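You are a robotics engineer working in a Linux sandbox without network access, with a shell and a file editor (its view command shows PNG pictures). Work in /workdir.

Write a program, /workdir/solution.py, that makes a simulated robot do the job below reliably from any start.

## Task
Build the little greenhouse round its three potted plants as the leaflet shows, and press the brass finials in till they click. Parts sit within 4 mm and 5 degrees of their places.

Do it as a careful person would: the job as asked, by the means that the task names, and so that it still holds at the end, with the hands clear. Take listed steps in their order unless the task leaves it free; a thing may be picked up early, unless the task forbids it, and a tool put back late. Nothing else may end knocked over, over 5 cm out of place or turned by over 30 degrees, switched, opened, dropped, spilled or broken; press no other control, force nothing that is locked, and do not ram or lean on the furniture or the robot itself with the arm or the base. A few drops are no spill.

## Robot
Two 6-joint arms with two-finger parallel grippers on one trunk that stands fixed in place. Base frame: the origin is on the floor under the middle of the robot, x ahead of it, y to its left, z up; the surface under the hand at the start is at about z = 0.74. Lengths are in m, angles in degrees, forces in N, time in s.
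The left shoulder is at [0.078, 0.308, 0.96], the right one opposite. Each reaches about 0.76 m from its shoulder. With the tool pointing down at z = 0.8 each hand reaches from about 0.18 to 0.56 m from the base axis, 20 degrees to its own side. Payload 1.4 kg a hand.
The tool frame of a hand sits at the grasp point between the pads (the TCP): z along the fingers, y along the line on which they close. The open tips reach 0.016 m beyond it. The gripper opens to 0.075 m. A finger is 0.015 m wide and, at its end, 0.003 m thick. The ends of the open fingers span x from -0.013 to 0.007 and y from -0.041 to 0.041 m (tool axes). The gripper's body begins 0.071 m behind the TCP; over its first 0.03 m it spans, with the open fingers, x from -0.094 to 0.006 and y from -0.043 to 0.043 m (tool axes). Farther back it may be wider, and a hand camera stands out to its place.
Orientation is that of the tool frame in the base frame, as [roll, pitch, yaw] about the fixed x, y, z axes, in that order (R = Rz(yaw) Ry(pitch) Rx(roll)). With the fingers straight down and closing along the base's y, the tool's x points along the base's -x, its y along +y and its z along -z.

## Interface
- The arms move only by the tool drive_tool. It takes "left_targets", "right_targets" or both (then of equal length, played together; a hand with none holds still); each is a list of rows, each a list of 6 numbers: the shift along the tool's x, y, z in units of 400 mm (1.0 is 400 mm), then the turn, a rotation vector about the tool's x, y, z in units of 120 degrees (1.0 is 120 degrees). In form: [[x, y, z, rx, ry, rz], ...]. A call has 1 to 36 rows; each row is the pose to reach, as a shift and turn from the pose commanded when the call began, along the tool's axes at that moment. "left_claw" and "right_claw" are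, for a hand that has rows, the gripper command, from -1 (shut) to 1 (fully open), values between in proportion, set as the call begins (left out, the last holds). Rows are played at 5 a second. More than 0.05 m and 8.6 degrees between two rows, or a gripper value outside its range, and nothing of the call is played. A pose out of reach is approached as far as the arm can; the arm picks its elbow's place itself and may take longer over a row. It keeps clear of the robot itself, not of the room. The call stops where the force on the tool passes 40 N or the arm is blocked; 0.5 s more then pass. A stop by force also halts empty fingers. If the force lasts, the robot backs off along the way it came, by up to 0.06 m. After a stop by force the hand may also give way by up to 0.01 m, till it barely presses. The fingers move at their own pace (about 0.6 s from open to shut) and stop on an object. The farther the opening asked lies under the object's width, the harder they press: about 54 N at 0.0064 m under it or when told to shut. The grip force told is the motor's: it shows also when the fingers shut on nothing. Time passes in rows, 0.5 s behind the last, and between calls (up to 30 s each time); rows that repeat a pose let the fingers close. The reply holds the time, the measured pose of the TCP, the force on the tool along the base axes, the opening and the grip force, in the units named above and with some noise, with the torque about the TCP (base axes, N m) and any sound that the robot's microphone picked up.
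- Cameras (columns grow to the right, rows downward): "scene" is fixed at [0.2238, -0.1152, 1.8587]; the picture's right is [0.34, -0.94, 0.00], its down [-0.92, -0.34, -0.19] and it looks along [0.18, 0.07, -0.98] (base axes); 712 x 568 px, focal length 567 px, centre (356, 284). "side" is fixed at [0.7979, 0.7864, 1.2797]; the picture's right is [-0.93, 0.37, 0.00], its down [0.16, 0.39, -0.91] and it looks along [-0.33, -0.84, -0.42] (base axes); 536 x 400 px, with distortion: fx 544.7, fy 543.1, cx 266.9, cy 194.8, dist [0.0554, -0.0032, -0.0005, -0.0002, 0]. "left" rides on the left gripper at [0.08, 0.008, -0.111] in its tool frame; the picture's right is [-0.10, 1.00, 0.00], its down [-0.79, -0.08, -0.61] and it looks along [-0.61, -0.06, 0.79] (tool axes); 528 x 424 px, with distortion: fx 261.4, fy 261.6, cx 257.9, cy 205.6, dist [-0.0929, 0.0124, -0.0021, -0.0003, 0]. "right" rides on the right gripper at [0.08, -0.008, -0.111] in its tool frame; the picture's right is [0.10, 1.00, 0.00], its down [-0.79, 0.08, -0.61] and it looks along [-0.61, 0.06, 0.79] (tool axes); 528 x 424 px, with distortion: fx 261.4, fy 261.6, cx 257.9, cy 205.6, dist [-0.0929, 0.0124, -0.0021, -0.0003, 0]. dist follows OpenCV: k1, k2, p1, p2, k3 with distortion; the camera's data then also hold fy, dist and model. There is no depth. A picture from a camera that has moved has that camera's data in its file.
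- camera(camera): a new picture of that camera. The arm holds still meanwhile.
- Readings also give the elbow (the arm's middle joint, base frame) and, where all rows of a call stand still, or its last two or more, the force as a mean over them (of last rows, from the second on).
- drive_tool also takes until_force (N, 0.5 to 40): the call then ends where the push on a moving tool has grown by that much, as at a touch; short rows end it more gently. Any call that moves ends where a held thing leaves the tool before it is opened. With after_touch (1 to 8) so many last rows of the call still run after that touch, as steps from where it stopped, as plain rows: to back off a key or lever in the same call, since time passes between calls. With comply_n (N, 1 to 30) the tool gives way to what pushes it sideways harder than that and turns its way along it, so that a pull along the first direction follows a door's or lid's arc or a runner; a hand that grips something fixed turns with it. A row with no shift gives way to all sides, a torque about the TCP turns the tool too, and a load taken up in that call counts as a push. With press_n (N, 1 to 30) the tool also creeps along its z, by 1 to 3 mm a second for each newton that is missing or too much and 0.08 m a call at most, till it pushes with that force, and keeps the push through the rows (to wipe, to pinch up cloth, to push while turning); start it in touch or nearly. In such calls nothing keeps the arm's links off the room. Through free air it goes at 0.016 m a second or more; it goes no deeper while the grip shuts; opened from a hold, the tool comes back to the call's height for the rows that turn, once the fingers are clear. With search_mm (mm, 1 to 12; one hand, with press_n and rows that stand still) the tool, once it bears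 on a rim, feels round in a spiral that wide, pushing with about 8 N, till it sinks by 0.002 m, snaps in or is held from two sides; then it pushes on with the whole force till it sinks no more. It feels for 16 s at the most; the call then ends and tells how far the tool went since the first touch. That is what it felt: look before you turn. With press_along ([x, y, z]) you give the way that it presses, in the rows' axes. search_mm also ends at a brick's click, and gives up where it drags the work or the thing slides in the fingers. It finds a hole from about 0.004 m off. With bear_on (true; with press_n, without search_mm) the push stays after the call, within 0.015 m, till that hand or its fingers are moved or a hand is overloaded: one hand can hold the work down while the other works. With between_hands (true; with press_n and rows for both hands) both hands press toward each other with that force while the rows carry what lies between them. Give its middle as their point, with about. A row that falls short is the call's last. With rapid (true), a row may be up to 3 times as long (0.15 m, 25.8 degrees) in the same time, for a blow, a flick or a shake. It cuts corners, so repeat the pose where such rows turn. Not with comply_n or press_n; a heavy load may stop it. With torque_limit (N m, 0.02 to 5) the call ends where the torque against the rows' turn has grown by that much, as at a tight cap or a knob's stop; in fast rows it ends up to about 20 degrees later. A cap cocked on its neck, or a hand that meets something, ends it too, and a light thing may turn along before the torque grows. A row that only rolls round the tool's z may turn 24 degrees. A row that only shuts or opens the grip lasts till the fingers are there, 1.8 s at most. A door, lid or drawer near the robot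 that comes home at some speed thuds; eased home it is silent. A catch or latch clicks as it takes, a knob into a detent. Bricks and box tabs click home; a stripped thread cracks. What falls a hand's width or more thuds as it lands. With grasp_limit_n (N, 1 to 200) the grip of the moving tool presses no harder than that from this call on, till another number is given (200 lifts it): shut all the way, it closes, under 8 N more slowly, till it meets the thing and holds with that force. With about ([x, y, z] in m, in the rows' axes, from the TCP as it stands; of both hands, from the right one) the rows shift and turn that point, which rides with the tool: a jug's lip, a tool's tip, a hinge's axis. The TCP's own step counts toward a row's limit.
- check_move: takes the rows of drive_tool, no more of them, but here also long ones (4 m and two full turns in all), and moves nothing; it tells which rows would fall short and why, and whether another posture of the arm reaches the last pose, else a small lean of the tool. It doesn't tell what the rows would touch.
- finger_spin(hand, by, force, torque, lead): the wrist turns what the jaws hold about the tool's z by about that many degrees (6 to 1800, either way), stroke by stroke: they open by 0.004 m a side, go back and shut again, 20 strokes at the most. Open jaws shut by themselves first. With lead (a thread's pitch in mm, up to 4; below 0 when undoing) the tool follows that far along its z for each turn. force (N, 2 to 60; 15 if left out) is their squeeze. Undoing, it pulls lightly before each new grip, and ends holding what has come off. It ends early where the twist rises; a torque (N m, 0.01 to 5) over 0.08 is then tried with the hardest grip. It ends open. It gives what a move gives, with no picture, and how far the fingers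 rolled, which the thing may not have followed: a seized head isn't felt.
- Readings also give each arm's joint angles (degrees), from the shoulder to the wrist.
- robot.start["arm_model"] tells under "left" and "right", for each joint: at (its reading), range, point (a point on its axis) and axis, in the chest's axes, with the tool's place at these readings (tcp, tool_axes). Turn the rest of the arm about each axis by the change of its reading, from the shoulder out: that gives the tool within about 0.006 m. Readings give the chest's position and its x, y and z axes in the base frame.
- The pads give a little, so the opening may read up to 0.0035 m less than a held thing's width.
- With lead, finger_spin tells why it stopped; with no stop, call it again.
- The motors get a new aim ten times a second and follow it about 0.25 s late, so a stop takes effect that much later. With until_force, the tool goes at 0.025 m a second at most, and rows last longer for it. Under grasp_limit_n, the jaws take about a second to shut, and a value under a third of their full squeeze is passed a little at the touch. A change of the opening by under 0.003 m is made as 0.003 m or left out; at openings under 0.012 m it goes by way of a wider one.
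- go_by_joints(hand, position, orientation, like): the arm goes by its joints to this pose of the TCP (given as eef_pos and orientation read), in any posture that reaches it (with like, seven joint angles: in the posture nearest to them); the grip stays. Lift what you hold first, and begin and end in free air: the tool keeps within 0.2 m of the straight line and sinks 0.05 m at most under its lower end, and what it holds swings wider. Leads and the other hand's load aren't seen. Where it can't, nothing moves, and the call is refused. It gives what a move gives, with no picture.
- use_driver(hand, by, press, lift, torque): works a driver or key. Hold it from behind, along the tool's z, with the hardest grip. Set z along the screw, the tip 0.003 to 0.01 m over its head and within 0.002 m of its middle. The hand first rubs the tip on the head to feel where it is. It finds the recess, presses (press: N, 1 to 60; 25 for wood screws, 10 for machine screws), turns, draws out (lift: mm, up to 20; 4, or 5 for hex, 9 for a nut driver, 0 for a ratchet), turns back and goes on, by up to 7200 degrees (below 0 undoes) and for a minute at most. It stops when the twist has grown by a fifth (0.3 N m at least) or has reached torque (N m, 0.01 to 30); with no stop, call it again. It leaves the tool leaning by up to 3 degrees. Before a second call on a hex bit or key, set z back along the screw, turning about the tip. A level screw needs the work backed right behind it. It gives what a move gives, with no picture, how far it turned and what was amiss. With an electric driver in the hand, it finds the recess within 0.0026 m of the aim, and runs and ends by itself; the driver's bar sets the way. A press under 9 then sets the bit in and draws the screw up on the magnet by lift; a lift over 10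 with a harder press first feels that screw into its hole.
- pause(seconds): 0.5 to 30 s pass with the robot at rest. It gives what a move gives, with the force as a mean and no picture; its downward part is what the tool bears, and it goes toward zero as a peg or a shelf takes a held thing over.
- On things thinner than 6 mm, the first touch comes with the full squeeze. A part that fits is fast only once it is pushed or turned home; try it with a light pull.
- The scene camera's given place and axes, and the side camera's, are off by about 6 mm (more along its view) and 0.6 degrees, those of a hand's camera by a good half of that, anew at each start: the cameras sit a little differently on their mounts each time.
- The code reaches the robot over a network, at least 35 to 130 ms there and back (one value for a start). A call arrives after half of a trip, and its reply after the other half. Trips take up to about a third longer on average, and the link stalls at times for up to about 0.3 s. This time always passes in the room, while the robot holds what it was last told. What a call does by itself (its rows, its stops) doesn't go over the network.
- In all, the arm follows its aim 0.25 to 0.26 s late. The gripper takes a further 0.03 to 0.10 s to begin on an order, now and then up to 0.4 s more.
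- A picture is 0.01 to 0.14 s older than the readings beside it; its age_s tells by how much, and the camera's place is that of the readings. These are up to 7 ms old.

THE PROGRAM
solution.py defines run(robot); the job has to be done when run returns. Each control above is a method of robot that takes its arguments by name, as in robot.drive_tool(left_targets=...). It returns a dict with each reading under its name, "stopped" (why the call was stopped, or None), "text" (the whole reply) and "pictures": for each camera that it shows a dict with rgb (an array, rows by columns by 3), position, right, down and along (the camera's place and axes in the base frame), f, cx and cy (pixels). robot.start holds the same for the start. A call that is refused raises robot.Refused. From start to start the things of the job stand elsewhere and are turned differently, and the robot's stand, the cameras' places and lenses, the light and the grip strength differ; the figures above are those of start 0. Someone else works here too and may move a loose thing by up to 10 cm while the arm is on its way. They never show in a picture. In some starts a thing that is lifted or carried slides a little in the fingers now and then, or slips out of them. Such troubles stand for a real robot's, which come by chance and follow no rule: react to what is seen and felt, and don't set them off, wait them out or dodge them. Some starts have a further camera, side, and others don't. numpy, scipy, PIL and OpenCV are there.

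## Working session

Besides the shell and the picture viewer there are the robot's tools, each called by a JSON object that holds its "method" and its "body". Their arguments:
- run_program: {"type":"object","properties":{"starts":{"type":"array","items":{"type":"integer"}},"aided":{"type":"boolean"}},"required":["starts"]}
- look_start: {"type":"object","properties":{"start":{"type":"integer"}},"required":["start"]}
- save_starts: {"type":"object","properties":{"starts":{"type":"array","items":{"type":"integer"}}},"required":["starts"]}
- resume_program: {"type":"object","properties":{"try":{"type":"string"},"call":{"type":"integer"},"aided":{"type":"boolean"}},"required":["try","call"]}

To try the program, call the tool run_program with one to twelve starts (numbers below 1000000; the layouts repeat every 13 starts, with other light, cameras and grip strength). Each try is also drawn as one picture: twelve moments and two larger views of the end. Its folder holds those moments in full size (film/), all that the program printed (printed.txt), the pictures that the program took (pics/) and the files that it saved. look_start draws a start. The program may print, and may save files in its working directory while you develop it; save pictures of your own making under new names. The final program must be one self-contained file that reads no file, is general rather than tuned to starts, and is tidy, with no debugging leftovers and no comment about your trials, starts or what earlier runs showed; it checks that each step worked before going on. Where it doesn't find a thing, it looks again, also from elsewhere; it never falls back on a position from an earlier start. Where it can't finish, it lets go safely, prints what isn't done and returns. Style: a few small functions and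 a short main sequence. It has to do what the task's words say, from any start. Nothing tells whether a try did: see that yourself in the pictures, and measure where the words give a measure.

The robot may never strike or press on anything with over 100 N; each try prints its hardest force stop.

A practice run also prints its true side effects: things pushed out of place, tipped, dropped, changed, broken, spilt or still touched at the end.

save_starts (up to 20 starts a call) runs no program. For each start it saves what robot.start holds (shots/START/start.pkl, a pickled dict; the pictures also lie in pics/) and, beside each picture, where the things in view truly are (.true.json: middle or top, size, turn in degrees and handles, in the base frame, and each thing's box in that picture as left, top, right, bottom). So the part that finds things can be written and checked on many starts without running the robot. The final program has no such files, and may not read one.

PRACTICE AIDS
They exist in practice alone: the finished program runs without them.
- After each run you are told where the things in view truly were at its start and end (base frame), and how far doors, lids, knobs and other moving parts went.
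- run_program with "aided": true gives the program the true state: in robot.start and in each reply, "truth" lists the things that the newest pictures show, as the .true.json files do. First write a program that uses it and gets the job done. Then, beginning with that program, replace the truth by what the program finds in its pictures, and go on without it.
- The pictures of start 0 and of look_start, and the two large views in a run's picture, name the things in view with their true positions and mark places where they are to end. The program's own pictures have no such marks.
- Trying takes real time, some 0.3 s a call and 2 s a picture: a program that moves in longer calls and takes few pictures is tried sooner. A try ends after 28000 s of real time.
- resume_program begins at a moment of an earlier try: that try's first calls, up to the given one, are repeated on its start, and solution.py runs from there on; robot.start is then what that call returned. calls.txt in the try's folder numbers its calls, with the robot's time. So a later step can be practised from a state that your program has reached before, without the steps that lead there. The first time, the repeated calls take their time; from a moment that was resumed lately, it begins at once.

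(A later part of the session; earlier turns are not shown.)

```bash
cd /workdir && ls && wc -l src/*.py dev/*.py && cat dev/cfg.json && cat src/a_kin.py
```

```text
dev
pics
runs
shots
solution.py
src
start0
v
   112 src/a_kin.py
   305 src/b_vis.py
   209 src/c_shapes.py
   220 src/d_arm.py
   170 src/e_shop.py
   224 src/f_plan.py
   182 src/g_find.py
   235 src/h_work.py
    34 dev/b1.py
    23 dev/b2.py
     5 dev/build.py
    15 dev/c1.py
    20 dev/c2.py
    12 dev/c3.py
    16 dev/c4.py
     9 dev/c5.py
    10 dev/d1.py
    11 dev/d2.py
    14 dev/d3.py
    52 dev/devarm.py
    32 dev/e1.py
    30 dev/e2.py
    20 dev/e3.py
    25 dev/e4.py
    21 dev/e5.py
    21 dev/e6.py
    43 dev/f1.py
    45 dev/g1.py
    27 dev/g2.py
    21 dev/g3.py
     8 dev/g4.py
    12 dev/g5.py
    83 dev/harness.py
    16 dev/j1.py
    10 dev/j2.py
   100 dev/kin.py
    15 dev/m1.py
    13 dev/o1.py
     9 dev/o2.py
    17 dev/o3.py
    37 dev/off.py
   125 dev/pshapes.py
    13 dev/t1.py
    18 dev/view.py
   303 dev/vis.py
    11 dev/x1.py
  2953 total
{"resume":"/workdir/runs/010_start1/step04_206.pkl","extra":"/workdir/dev/x1.py"}
"""Builds the little greenhouse: finds the parts, plans grips for both arms, and sets each part under the hand cameras."""
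import itertools

import cv2
import numpy as np
from scipy.spatial.transform import Rotation

# ---------------------------------------------------------------- poses and arm kinematics

X, Y, Z = np.eye(3)
HANDS = ("left", "right")
SIDE = {"left": 1, "right": -1}
SHOULDER, SHOULDER_OUT, UPPER_ARM, FOREARM = np.array([0.06, 0.3, 0.96]), 0.02, 0.264, (0.245, 0, 0.06)
WRIST, HAND, HAND_OFFSET = 0.074, 0.1663, 0.044
JOINT_AXES = (2, 1, 1, 1, 2, 0)
JOINT_SIGNS = {"left": np.array([-1, 1, 1, 1, 1, -1]), "right": np.array([1, 1, 1, 1, -1, 1])}
JOINT_ZERO = np.array([0, 0, 90, 0, 90, 0])
LOW, HIGH = np.radians([-148, -88, -68, -88, -88, -118]), np.radians([148, 118, 85, 88, 88, 118])
TOOL_AXES = np.array([[0, 0, 1], [0, 1, 0], [-1, 0, 0.0]])


def rot(v):
    v = np.asarray(v, float)
    return Rotation.from_rotvec(v.reshape(-1, 3)).as_matrix().reshape(v.shape + (3,))


def turn(axis, degrees):
    return rot(np.radians(degrees)[..., None] * np.asarray(axis, float))


def rotvec(T):
    return Rotation.from_matrix(T[..., :3, :3].reshape(-1, 3, 3)).as_rotvec().reshape(T.shape[:-2] + (3,))


def pose(p=(0, 0, 0), R=np.eye(3)):
    p, R = np.asarray(p, float), np.asarray(R, float)
    T = np.zeros(np.broadcast_shapes(p.shape[:-1], R.shape[:-2]) + (4, 4))
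    T[..., :3, :3], T[..., :3, 3], T[..., 3, 3] = R, p, 1
    return T


def mm(*values):
    return np.array(values, float) / 1000


def inv(T):
    R = np.swapaxes(T[..., :3, :3], -1, -2)
    return pose(-(R @ T[..., :3, 3:])[..., 0], R)


def apply(T, points):
    """Points (n x 3) carried by a pose or by a stack of poses."""
    return np.asarray(points) @ np.swapaxes(T[..., :3, :3], -1, -2) + T[..., None, :3, 3]


def norm(v):
    return np.linalg.norm(v, axis=-1)


def unit(v):
    return np.asarray(v, float) / norm(v)[..., None]


def nudge(twist):
    return pose(twist[..., :3], rot(twist[..., 3:]))


def twist_of(T):
    return np.concatenate([T[..., :3, 3], rotvec(T)], -1)


def chain(hand, q):
    """Frames of the six links and of the tool, for one set of joint angles or many."""
    shifts = [SHOULDER * (1, SIDE[hand], 1), SHOULDER_OUT * X, UPPER_ARM * Z, FOREARM, WRIST * X, 0 * X]
    T, frames = np.eye(4), []
    for k, (shift, axis) in enumerate(zip(shifts, JOINT_AXES)):
        T = T @ pose(shift, rot(q[..., k, None] * np.eye(3)[axis]))
        frames.append(T)
    return frames + [T @ pose((HAND, 0, -HAND_OFFSET), TOOL_AXES)]


def fk(hand, q):
    return chain(hand, q)[-1]


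def ik(hand, T):
    """Joint angles for one tool pose or many, elbow up. Out of reach, the elbow's angle falls outside its range."""
    R = T[..., :3, :3]
    x, y, z = np.moveaxis(T[..., :3, 3] - HAND * R[..., 2] - HAND_OFFSET * R[..., 0] - SHOULDER * (1, SIDE[hand], 1), -1, 0)
    q1 = np.arctan2(y, x)
    M = turn(Z, -np.degrees(q1)) @ R @ TOOL_AXES.T
    pitch = (np.arctan2(-M[..., 2, 0], M[..., 0, 0]) + np.pi / 2) % (2 * np.pi) - np.pi / 2
    out, up = np.hypot(x, y) - SHOULDER_OUT - WRIST * np.cos(pitch), z + WRIST * np.sin(pitch)
    fore = norm(FOREARM)
    cosine = (out ** 2 + up ** 2 - UPPER_ARM ** 2 - fore ** 2) / (2 * UPPER_ARM * fore)
    bend = np.arccos(np.clip(cosine, -1, 1))
    q2 = np.arctan2(out, up) - np.arctan2(fore * np.sin(bend), UPPER_ARM + fore * np.cos(bend))
    q3 = bend - np.arctan2(FOREARM[0], FOREARM[2])
    return np.stack([q1, q2, q3, pitch - q2 - q3, np.arcsin(np.clip(M[..., 1, 0], -1, 1)), np.arctan2(-M[..., 1, 2], M[..., 1, 1])], -1)


def room(q):
    """Degrees that are left to the nearest end of a joint's range."""
    return np.degrees(np.minimum(q - LOW, HIGH - q).min(-1))


def jacobian(hand, q):
    """Shift and turn of the tool, in base axes, for a turn of each joint."""
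    *links, tool = chain(hand, q)
    axes = np.stack([T[..., :3, axis] for T, axis in zip(links, JOINT_AXES)], -2)
    arms = tool[..., None, :3, 3] - np.stack([T[..., :3, 3] for T in links], -2)
    return np.swapaxes(np.concatenate([np.cross(axes, arms), axes], -1), -1, -2)
```

```bash
cd /workdir && cat src/c_shapes.py src/d_arm.py
```

```text
# ---------------------------------------------------------------- the kit: measures in mm, about the middle of the base on the mat

SQUARE, ROUND = rectangle(-1, 1, -1, 1), circle(0, 0, 1, 24)
BOTH = (-1, 1)
CORNERS = [(46 * a, 80 * b) for a in BOTH for b in BOTH]
MAT_TOP, TABLE_DEPTH, ROOF_PITCH = 0.749, 0.009, 31.8


def mat_shape():
    outline = rectangle(-215, 145, -400, 400)
    racks = [block(10, 365, 220, 34, 0, 17, "wood"), block(-162.5, 365, 81, 30, 0, 9, "wood")]
    racks += [block(x + 4.95 * s, 225, 6, 70, 0, 16, "wood") for x in (110, 58, 6, -46) for s in BOTH]
    racks += [block(x + 6.35 * s, 225, 6, 80, 0, 10, "wood") for x in (-105, -165) for s in BOTH]
    return Shape([slab(outline, -0.1, 0, "mat"), slab(outline, -9, -0.1, "wood")] + racks)


def base_shape():
    holes = [block(x, y, 9, 9, 21, 21.05, "hole") for x, y in CORNERS]
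    rings = [slab(circle(0, y, radius, 24), low, high, material) for y in (-48, 0, 48)
             for radius, low, high, material in ((21.6, 21, 22.6, "grey"), (16.5, 22.6, 22.65, "wood"))]
    return Shape([block(0, 0, 132, 200, 0, 21, "wood")] + holes + rings)


def pot_shape(colour, plant):
    return Shape(turned([(0, 15), (38, 21.2)], colour, ROUND) + [slab(ROUND * 18.7, 38, 38.05, "hole")]
                 + turned([(38, 15), (50, 18), (59, 9)], plant, circle(0, 0, 1, 8)))


def post_shape():
    quarters = [block(5.35 * a, 5.35 * b, 7.3, 7.3, 16, 115.7, "white") for a in BOTH for b in BOTH]
    tenons = [(0, 3.2), (2, 4.6), (16, 4.6)], [(115.7, 4.6), (130, 4.6), (132, 3.2)]
    return Shape(quarters + [block(0, 0, 9.2, 9.2, 16, 115.7, "hole")] + [s for t in tenons for s in turned(t, "white", SQUARE)])


def pane_shape(width, mullions):
    sides = [block(0, s * (width - 6.4) / 2, 2.6, 6.4, 0, 99, "frame") for s in BOTH]
    rails = [block(0, 0, 2.6, width - 12.8, z, z + 4, "frame") for z in (0, 95)]
    return Shape(sides + rails + [block(0, y, 2.6, 2, 4, 95, "frame") for y in mullions] + [block(0, 0, 2.4, width, 0, 99, "glass")])


def eaves_shape():
    bars = [block(46 * s, 0, 24, 184, 0, 12, "white") for s in BOTH] + [block(0, 73.5 * s, 68, 37, 0, 12, "white") for s in BOTH]
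    holes = [block(x, y, 10, 10, -0.05, 12.05, "hole") for x, y in CORNERS]
    return Shape(bars + holes + [block(0, 66 * s, 51, 6.2, 12, 12.05, "hole") for s in BOTH])


def gable_shape():
    solids = [block(0, 0, 6, 48, 0, 10, "white"), block(0, 0, 6, 13.6, 10, 44, "white"), slab(circle(0, 27, 7.5), -3.05, 3.05, "frame", 0)]
    for s in BOTH:
        solids += [slab([(6.8 * s, 10), (61.5 * s, 10), (61.5 * s, 19.7), (6.8 * s, 53.6)], -3, 3, "white", 0),
                   block(0, 64.75 * s, 6, 6.5, 10, 24.6, "white")]
    return Shape(solids)


def ridge_shape():
    ends = [block(0, 77.5 * s, 12, 15, 0, 4, "white") for s in BOTH] + [block(0, 76 * s, 4.6, 4.6, 18, 18.05, "hole") for s in BOTH]
    return Shape([block(0, 0, 12, 170, 4, 18, "white"), block(0, 0, 12, 124, 0, 4, "white")] + ends)


def finial_shape():
    return Shape(turned([(0, 1.5), (1, 1.9), (8, 1.9), (8, 5.4), (9.5, 5.4), (11, 3), (15, 6), (23, 6), (27, 1.9), (34, 0.6)], "brass"))


def roof_shape():
    frame = [block(0, 78 * s, 58, 4, 0, 2.8, "frame") for s in BOTH] + [block(27 * s, 0, 4, 152, 0, 2.8, "frame") for s in BOTH]
    frame += [block(0, 26 * s, 50, 2, 0, 2.8, "frame") for s in BOTH]
    return Shape(frame + turned([(2.8, 4), (9, 4), (9, 6.1), (18, 6.1)], "brass") + [block(0, 0, 58, 160, 0, 2.6, "glass")])


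def surroundings():
    """The table, the leaning leaflet and the things beside the mat, as far as the arms have to keep off them."""
    leaflet = slab([(155, -9), (450, -9), (450, 260), (330, 260)], -400, 340, "clutter", 1)
    neighbours = [slab(rectangle(-20, 500, 425, 900), -9, 45, "glass"), slab(rectangle(-20, 500, 530, 900), -9, 215, "glass")]
    return Shape([slab(rectangle(-260, 500, -408, 1200), -45, -9, "table"), leaflet] + neighbours)


TRUNK = Shape([slab(rectangle(-120, 158, -435, 435), 770, 868, "clutter"), block(0, 0, 150, 150, 0, 1700, "clutter")]
              + [slab(circle(60, 300 * s, 55, 8), 860, 1000, "clutter") for s in BOTH])


class Kind:
    """A sort of part: its shape, how many turns about its z leave it as it is, the points by which it meets its place,
    and its pinches: point, closing axis, width, how far the tips go past the point, and cost."""

    def __init__(self, shape, turns, feet, pinches, spacing=9, skews=(0,), drops=(0,), rests=(np.eye(3),), leeway=0.6):
        self.rests, self.leeway = rests, leeway / 1000
        self.shape, self.turns = shape, pose(R=turn(Z, np.arange(turns) * 360 / turns))
        self.feet, self.pinches, self.skews, self.drops = mm(*feet), pinches, np.array(skews), mm(*drops)
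        steps = [np.linspace(a, b, int((b - a) * 1000 / spacing) + 2) for a, b in zip(shape.low, shape.high)]
        grid = np.array(list(itertools.product(*steps)))
        points = np.vstack([grid[shape.distance(grid) < 0.0005], shape.corners[::max(1, len(shape.corners) // 40)]])
        self.balls = np.c_[points, np.full(len(points), 0.002)]


def pane_kind(width, mullions, skews):
    top = [((0, y, z), X, 3, 8, y / 60 + (z - 88) / 12) for y in np.arange(0, width / 2 - 10, 12) for z in (88, 95)]
    side = [((0, width / 2 - 9, z), X, 3, 8, 1) for z in (30, 55, 80)]
    return Kind(pane_shape(width, mullions), 2, [(0, s * width / 2, 0) for s in BOTH], top + side, 14, skews, (0, 9, 18))


POTS = {"blue": "aloe", "red": "moss", "yellow": "houseleek"}
KINDS = {colour: Kind(pot_shape(colour, plant), 24, [(0, 0, 0)], [((0, 0, 33), Y, 41, 9, 0)]) for colour, plant in POTS.items()}
KINDS.update(
    post=Kind(post_shape(), 4, [(0, 0, 0)], [((0, 0, z), Y, 18, 13, abs(z - 80) / 70) for z in (35, 55, 75, 92, 106)]),
    wide=pane_kind(150, (-25, 25), range(-20, 21, 4)),
    narrow=pane_kind(82, (0,), (0,)),
    eaves=Kind(eaves_shape(), 2, [(x, y, 0) for x, y in CORNERS],
               [((46, y, 7), X, 24, 5, abs(y) / 50) for y in (-36, -18, 0, 18, 36)]
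               + [((x, 73.5, 7), Y, 37, 5, 0.4 + abs(x) / 50) for x in (-15, 0, 15)], 12),
    gable=Kind(gable_shape(), 2, [(0, 24 * s, 0) for s in BOTH],
               [((0, y, z), X, 6, 9, y / 30) for y, z in ((0, 32), (12, 38), (26, 31), (45, 21))]),
    ridge=Kind(ridge_shape(), 2, [(0, 66 * s, 0) for s in BOTH], [((0, y, 11), X, 12, 7, y / 45) for y in (0, 20, 45, 72)]),
    finial=Kind(finial_shape(), 24, [(0, 0, 0)], [((0, 0, 19), Y, 12, 4, 0)], rests=[turn(Y, 90)]),
    roof=Kind(roof_shape(), 2, [(29 * a, 66 * b, 0) for a in BOTH for b in BOTH],
              [((0, 0, 14), turn(Z, a) @ X, 12, 6, 0) for a in range(0, 180, 15)]
              + [((x, 71, 1.4), Z, 3, 8, 1.5) for x in (-12, 12)] + [((20, y, 1.4), Z, 3, 8, 1) for y in (-50, 50)], 14))


def roof_place(side):
    slope = turn(Y, side * ROOF_PITCH)
    return pose(mm(61.2 * side, 0, 143) - slope @ mm(29 * side, 0, 0), slope)


# The leaflet's steps in order: what goes where, and how far above its place a part comes free.
STEPS = [("red", pose(mm(0, 0, 21)), 4), ("blue", pose(mm(0, 48, 21)), 4), ("yellow", pose(mm(0, -48, 21)), 4)]
STEPS += [("post", pose(mm(x, y, 5)), 16) for x, y in ((46, -80), (-46, -80), (46, 80), (-46, 80))]
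STEPS += [("wide", pose(mm(46 * s, 0, 21)), 116) for s in (1, -1)]
STEPS += [("narrow", pose(mm(0, 80 * s, 21), turn(Z, 90)), 116) for s in BOTH]
STEPS += [("eaves", pose(mm(0, 0, 121)), 16)]
STEPS += [("gable", pose(mm(0, 66 * s, 123), turn(Z, 90)), 10) for s in BOTH]
STEPS += [("ridge", pose(mm(0, 0, 163)), 14)]
STEPS += [("finial", pose(mm(0, 76 * s, 173)), 8) for s in BOTH]
STEPS += [("roof", roof_place(s), 8) for s in (1, -1)]

RACKED = [("post", mm(x, 365, 1)) for x in (-80, -20, 40, 100)]
RACKED += [(kind, mm(x, 225, 0)) for kind, xs in (("wide", (110, 58)), ("narrow", (6, -46)), ("gable", (-105, -165))) for x in xs]
LOOSE = ["eaves", "ridge", "roof", "roof", "red", "blue", "yellow", "finial", "finial"]

# ---------------------------------------------------------------- the hand and arm: what they hide and what they may touch

# Sections of a finger along the tool's z: its extent in x, and its inner and outer face beyond half the opening.
FINGER = np.array([[16, -5.3, 5.2, 0, 2.7], [6, -14.5, 5.2, -0.1, 4.2], [-6, -25.8, 5.2, 0.5, 6.5], [-18, -36.5, 5.2, 1.2, 9.8],
                   [-30, -48.5, 5.2, 2, 15.3], [-42, -67, 5.2, 2.7, 20.4], [-52, -86, 5.2, 3.3, 24.1], [-62, -90, 5.2, 3.5, 27]])
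OPEN = 0.075


def finger_balls():
    rows = []
    for z, count in ((14.6, 3), (8, 4), (0, 4), (-8, 5), (-18, 5), (-29, 5), (-41, 5), (-53, 6)):
        low, high, inner, outer = (np.interp(-z, -FINGER[:, 0], column) for column in FINGER.T[1:])
        radius = (outer - inner) / 2
        rows += [(x, inner + radius, z, radius) for x in np.linspace(low + radius, high - radius, count)]
    return np.array(rows) / 1000


FINGER_BALLS = finger_balls()
PALM_BALLS = np.array([(x, y, -76, 14) for x in (-81, -56, -32, -7) for y in (-34, -11, 11, 34)]
                      + [(-44, 0, z, 34) for z in (-110, -140)] + [(x, 0, -121, 10) for x in (5, 25, 45, 65)] + [(86, 0, -119, 21)]) / 1000
LINK_BALLS = {1: mm((0, 0, 130, 50), (0, 0, 200, 50), (0, 0, 264, 55)),
              2: mm((60, 0, 60, 48), (120, 0, 60, 42), (180, 0, 60, 42), (245, 0, 60, 45)),
              3: mm((40, 0, 45, 38), (74, 0, 50, 38), (74, 0, 0, 38))}


def finger_shape(side):
    sections = [np.insert(rectangle(low, high, side * inner, side * outer), 2, z, 1) for z, low, high, inner, outer in FINGER]
    return Shape([(a, b, "finger") for a, b in zip(sections, sections[1:])])


FINGERS = [finger_shape(s) for s in BOTH]
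PALM = Shape([block(-44, 0, 102, 96, -92, -60, "clutter"), slab(circle(-44, 0, 34, 8), -170, -92, "clutter"),
              block(30, 0, 90, 16, -129, -115, "clutter"), block(87, 0, 30, 40, -137, -116, "clutter")])
LINKS = {1: Shape([block(0, 0, 80, 90, 0, 300, "clutter")]), 2: Shape([block(125, 0, 320, 76, 20, 100, "clutter")]),
         3: Shape([block(55, 0, 110, 72, -36, 86, "clutter")])}
MOUNTS = {"left": pose(mm(80, 8, -111), rot(np.radians([-28.4, -31.35, 91.8]))),
          "right": pose(mm(80, -8, -111), rot(np.radians([-30.5, -27.7, 81.15])))}


def carried(T, balls):
    centres = apply(T, balls[..., :3])
    return np.concatenate([centres, np.broadcast_to(balls[..., 3:], centres.shape[:-1] + (1,))], -1)


def hand_balls(T, opening):
    """Balls (x, y, z, radius) that fill the hand at each of the tool poses."""
    finger = FINGER_BALLS + np.asarray(opening)[..., None, None] * (0, 0.5, 0, 0)
    return np.concatenate([carried(T, finger), carried(T, finger * (1, -1, 1, 1)), carried(T, PALM_BALLS)], -2)


def hand_bodies(opening=OPEN):
    palm = Body("hand", PALM)
    return [palm] + [Body("finger", shape, palm, pose(s * opening / 2 * Y)) for s, shape in zip(BOTH, FINGERS)]


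def clearance(balls, bodies, enough=0.03):
    """For each set of balls (sets x balls x 4), the least distance to the bodies, up to what is enough."""
    flat = balls.reshape(-1, 4)
    gaps = np.full(len(flat), enough)
    reach = flat[:, 3] + enough
    for body in bodies:
        T, shape = body.pose, body.shape
        middle, half = apply(T, shape.middle)[0], np.abs(T[:3, :3]) @ (shape.high - shape.middle)
        near = np.flatnonzero(np.abs(flat[:, 2] - middle[2]) < half[2] + reach)
        for axis in (1, 0):
            near = near[np.abs(flat[near, axis] - middle[axis]) < half[axis] + reach[near]]
        for some in np.array_split(near, len(near) // 20000 + 1) if len(near) else ():
            gaps[some] = np.minimum(gaps[some], shape.distance(apply(inv(T), flat[some, :3])) - flat[some, 3])
    return gaps.reshape(balls.shape[:-1]).min(-1)


# ---------------------------------------------------------------- an arm: where it truly is, and moving it against its friction

class Errors:
    """A Kalman filter for how an arm differs from its readings: where it stands, and several terms for each joint."""

    # Degrees for: offset, play, a remainder that holds only nearby, sag, and waves along the joint's range.
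    SPREAD = np.radians([2.0, 0.07, 0.25, 0.5, 0.4, 0.4, 0.15, 0.15])
    PLAY, NEARBY = 1, 2

    def __init__(self, hand):
        self.hand = hand
        self.mean = np.zeros(6 + 6 * len(self.SPREAD))
        self.joints = self.mean[6:].reshape(6, -1)
        self.joints[:, self.PLAY] = np.radians(-0.14)
        self.cov = np.diag(np.r_[mm(8, 8, 3), np.radians([0.1, 0.1, 0.6]), np.tile(self.SPREAD, 6)] ** 2)

    @property
    def stand(self):
        return nudge(self.mean[:6])

    def terms(self, q, strain=0.0):
        one = np.ones_like(q)
        lever = jacobian(self.hand, q)[..., 2, :] / 0.5
        return np.stack([one, one * strain, one, lever, np.sin(q), np.cos(q), np.sin(3 * q), np.cos(3 * q)], -1)

    def offset(self, q, strain=0.0):
        return (self.terms(q, strain) * self.joints).sum(-1)

    def travel(self, change):
        """The nearby remainder fades as the joints move on."""
        keep = np.exp(-norm(change) / np.radians(40)) * 0.99
        nearby = np.arange(6 + self.NEARBY, len(self.mean), len(self.SPREAD))
        self.mean[nearby] *= keep
        self.cov[nearby] *= keep
        self.cov[:, nearby] *= keep
        self.cov[nearby, nearby] += (1 - keep ** 2) * self.SPREAD[self.NEARBY] ** 2

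    def slopes(self, q, strain):
        """The tool's shift and turn, in its own axes, for each unknown."""
        T = fk(self.hand, q)
        stand = np.block([[np.eye(3), np.cross(np.eye(3), T[:3, 3]).T], [np.zeros((3, 3)), np.eye(3)]])
        joints = (jacobian(self.hand, q)[..., None] * self.terms(q, strain)).reshape(6, -1)
        return np.kron(np.eye(2), T[:3, :3].T) @ np.c_[stand, joints]

    def learn(self, slopes, before, after, twist):
        gain = self.cov @ slopes.T @ np.linalg.inv(before)
        self.mean += gain @ twist
        self.cov -= gain @ (before - after) @ gain.T


class Arm:
    """Joint angles here are those of the links, as well as they are known; aims are what the motors are told."""

    STIFFNESS = np.array([80, 80, 80, 12, 12, 12.0])

    def __init__(self, shop, hand):
        self.shop, self.hand, self.errors = shop, hand, Errors(hand)
        self.body, *self.fingers = hand_bodies()
        self.links = {k: Body("link", shape) for k, shape in LINKS.items()}
        self.bodies = [self.body] + self.fingers + list(self.links.values())
        self.eye = Body("eye", None, self.body, MOUNTS[hand])
        self.lag = np.radians([[0.5, 1.4, 1.1, 1.0, 0.75, 0.7]] * 2)
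        self.held = self.reading = self.aim = None

    def read(self, reply):
        q = np.radians(np.delete(reply[self.hand + "_joint angles"], 2) - JOINT_ZERO) * JOINT_SIGNS[self.hand]
        J = jacobian(self.hand, q)[:3]
        q = q + J.T @ np.linalg.solve(J @ J.T + 0.012 * np.eye(3), reply[self.hand + "_eef_pos"] - fk(self.hand, q)[:3, 3])
        if self.reading is None:
            self.reading = self.aim = q
        self.errors.travel(q - self.reading)
        self.reading, self.opening = q, reply[self.hand + "_opening"]
        self.force = np.array(reply[self.hand + "_force"])
        self.update()

    def update(self):
        self.strain = np.tanh((self.aim - self.reading) / np.radians(0.15))
        self.q = self.reading + self.errors.offset(self.reading, self.strain)
        self.show(self.q)

    def show(self, q):
        """Put the arm's bodies at these joint angles."""
        frames = self.frames(q)
        self.body.put(None, frames[-1])
        for k, link in self.links.items():
            link.put(None, frames[k])
        for s, finger in zip(BOTH, self.fingers):
            finger.put(self.body, pose(s * self.opening / 2 * Y))

    def frames(self, q):
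        stand = self.errors.stand
        return [stand @ T for T in chain(self.hand, q)]

    def ik(self, T):
        return ik(self.hand, inv(self.errors.stand) @ T)

    def room(self, q):
        return np.minimum(room(q - self.errors.joints[:, 0]), np.degrees(q[..., 2] - LOW[2]) + 2)

    def balls(self, q, opening):
        """Balls that fill the hand and the links, and how far the camera keeps from its own arm."""
        frames = self.frames(q)
        hand = hand_balls(frames[-1], opening)
        links = np.concatenate([carried(frames[k], balls) for k, balls in LINK_BALLS.items()], -2)
        own = norm(links[..., :3] - hand[..., -1:, :3]) - links[..., 3] - hand[..., -1:, 3]
        return np.concatenate([hand, links[..., 1:, :]], -2), own.min(-1)

    def sync(self):
        """Make the aim known by sending the arm to where it is."""
        T = fk(self.hand, self.reading)
        angles = Rotation.from_matrix(T[:3, :3]).as_euler("xyz", degrees=True)
        self.aim = self.reading
        self.shop.call("go_by_joints", hand=self.hand, position=T[:3, 3].tolist(), orientation=angles.tolist())

    def play(self, aims, opening=None, **options):
        """Send the motors through these aims, a row each. False if the robot stopped on the way."""
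        rows, last = [], self.aim
        for aim in np.clip(aims, LOW - np.radians(4) * np.eye(6)[2], HIGH):
            step = twist_of(inv(fk(self.hand, last)) @ fk(self.hand, aim))
            count = int(max(norm(step[:3]) / 0.045, norm(step[3:]) / np.radians(7.8))) + 1
            rows += list(np.linspace(last, aim, count + 1)[1:])
            last = aim
        if opening is not None:
            options[self.hand + "_claw"] = float(np.clip(2 * opening / OPEN - 1, -1, 1))
        for some in np.array_split(np.array(rows), (len(rows) + 35) // 36):
            twists = twist_of(inv(fk(self.hand, self.aim)) @ fk(self.hand, some)) / np.repeat([0.4, np.radians(120)], 3)
            self.aim = some[-1]
            if self.shop.call("drive_tool", **{self.hand + "_targets": twists.tolist()}, **options)["stopped"]:
                self.sync()
                return False
        return True

    def motors(self, q):
        return q - self.errors.offset(q - self.errors.joints[:, 0])

    def slack(self):
        return self.aim - self.motors(self.q)

    def aims_for(self, path):
        """Aims that lead each joint by its lag in the way it is going."""
        slack = self.slack()
        lean, leans = np.clip(slack / np.where(slack > 0, *self.lag), -1, 1), []
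        for step in np.diff(np.vstack([self.q, path]), axis=0):
            lean = np.clip(lean + step / np.radians(0.03), -1, 1)
            leans.append(lean)
        return self.motors(path) + np.array(leans) * np.where(np.array(leans) > 0, *self.lag), lean

    def follow(self, path, opening=None, free=True):
        """Go along joint angles. In free air, learn from the end of the move how far each joint lags."""
        aims, lean = self.aims_for(np.vstack([path, path[-1]]))
        done = self.play(aims, opening)
        if done and free:
            for lag, s in zip(self.lag, (1, -1)):
                lag += 0.6 * (lean == s) * np.clip(s * self.slack() - lag, -0.01, 0.01)
            self.lag = np.clip(self.lag, np.radians(0.1), np.radians(3.5))
        return done

    def paced(self, corners, pace=0.04):
        """Rows along straight joint moves through the corners, slower at each of them."""
        rows = []
        for start, end in zip(corners, corners[1:]):
            T = fk(self.hand, np.linspace(start, end, 12))
            steps = twist_of(inv(T[:-1]) @ T[1:])
            way = max(norm(steps[:, :3]).sum(), 0.32 * norm(steps[:, 3:]).sum(), 0.25 * np.abs(end - start).max(), 1e-6)
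            done = 0.0
            while done < way:
                done += min(pace, 0.012 + 0.8 * done, 0.008 + 0.5 * (way - done))
                rows.append(start + min(done / way, 1) * (end - start))
        return np.array(rows)

    def straight(self, T, pace):
        """Joint angles along a straight move of the tool."""
        start = self.body.pose
        twist = twist_of(inv(start) @ T)
        count = int(max(norm(twist[:3]), 0.3 * norm(twist[3:])) / pace) + 1
        return self.ik(start @ nudge(np.linspace(0, 1, count + 1)[1:, None] * twist))

    def line(self, T, pace=0.01, opening=None, free=True):
        return self.follow(self.straight(T, pace), opening, free)

    def grip(self, opening, force=200):
        return self.play([self.aim] * (2 if force > 60 else 6), opening, grasp_limit_n=force)

    def relax(self):
        """Take the strain out of the joints, so that nothing springs when the fingers let go."""
        return self.play([self.motors(self.q) + (self.lag[0] - self.lag[1]) / 2] * 2)

    def ghost(self, T):
        """Bodies that stand for the arm with its tool at another pose."""
        self.show(self.ik(T))
        bodies = [Body(b.name, b.shape, None, b.pose) for b in self.bodies]
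        self.show(self.q)
        return bodies

    def misses(self, T, points):
        """How far points of the tool frame have to go yet for the tool to be at a pose."""
        return apply(T, points) - apply(self.body.pose, points)

    def settle(self, T, points, within, tries=6):
        """Bring the tool to a pose so that the points are right within so much, sideways and in height.
        Every joint that is moved sticks and slips a little, so each try moves only those that are worth it."""
        scatter = np.radians([0.06, 0.12, 0.14, 0.25, 0.16, 0.22])
        weights = 1 / np.array([within[0], within[0], within[1]])
        for _ in range(tries):
            here = self.body.pose
            miss = np.r_[(self.misses(T, points) * weights).ravel() / np.sqrt(len(points)), rotvec(T @ inv(here)) / within[2]]
            if norm(miss) < 1:
                return True
            J = jacobian(self.hand, self.q)
            moves = J[:3].T + np.cross(J[3:].T, (apply(here, points) - here[:3, 3])[:, None])
            A = np.vstack([(moves * weights).transpose(0, 2, 1).reshape(-1, 6) / np.sqrt(len(points)), J[3:] / within[2]])
            options = []
            for used in itertools.product((0, 1), repeat=6):
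                step = np.linalg.solve((A * used).T @ (A * used) + 400 * np.eye(6), (A * used).T @ miss)
                options.append((norm(miss - A @ step) ** 2 + (norm(A.T) ** 2 * scatter ** 2) @ used + 1e9 * (not any(used)), list(step)))
            if not self.follow(self.q + np.array(min(options)[1])[None]):
                break
        return False
```

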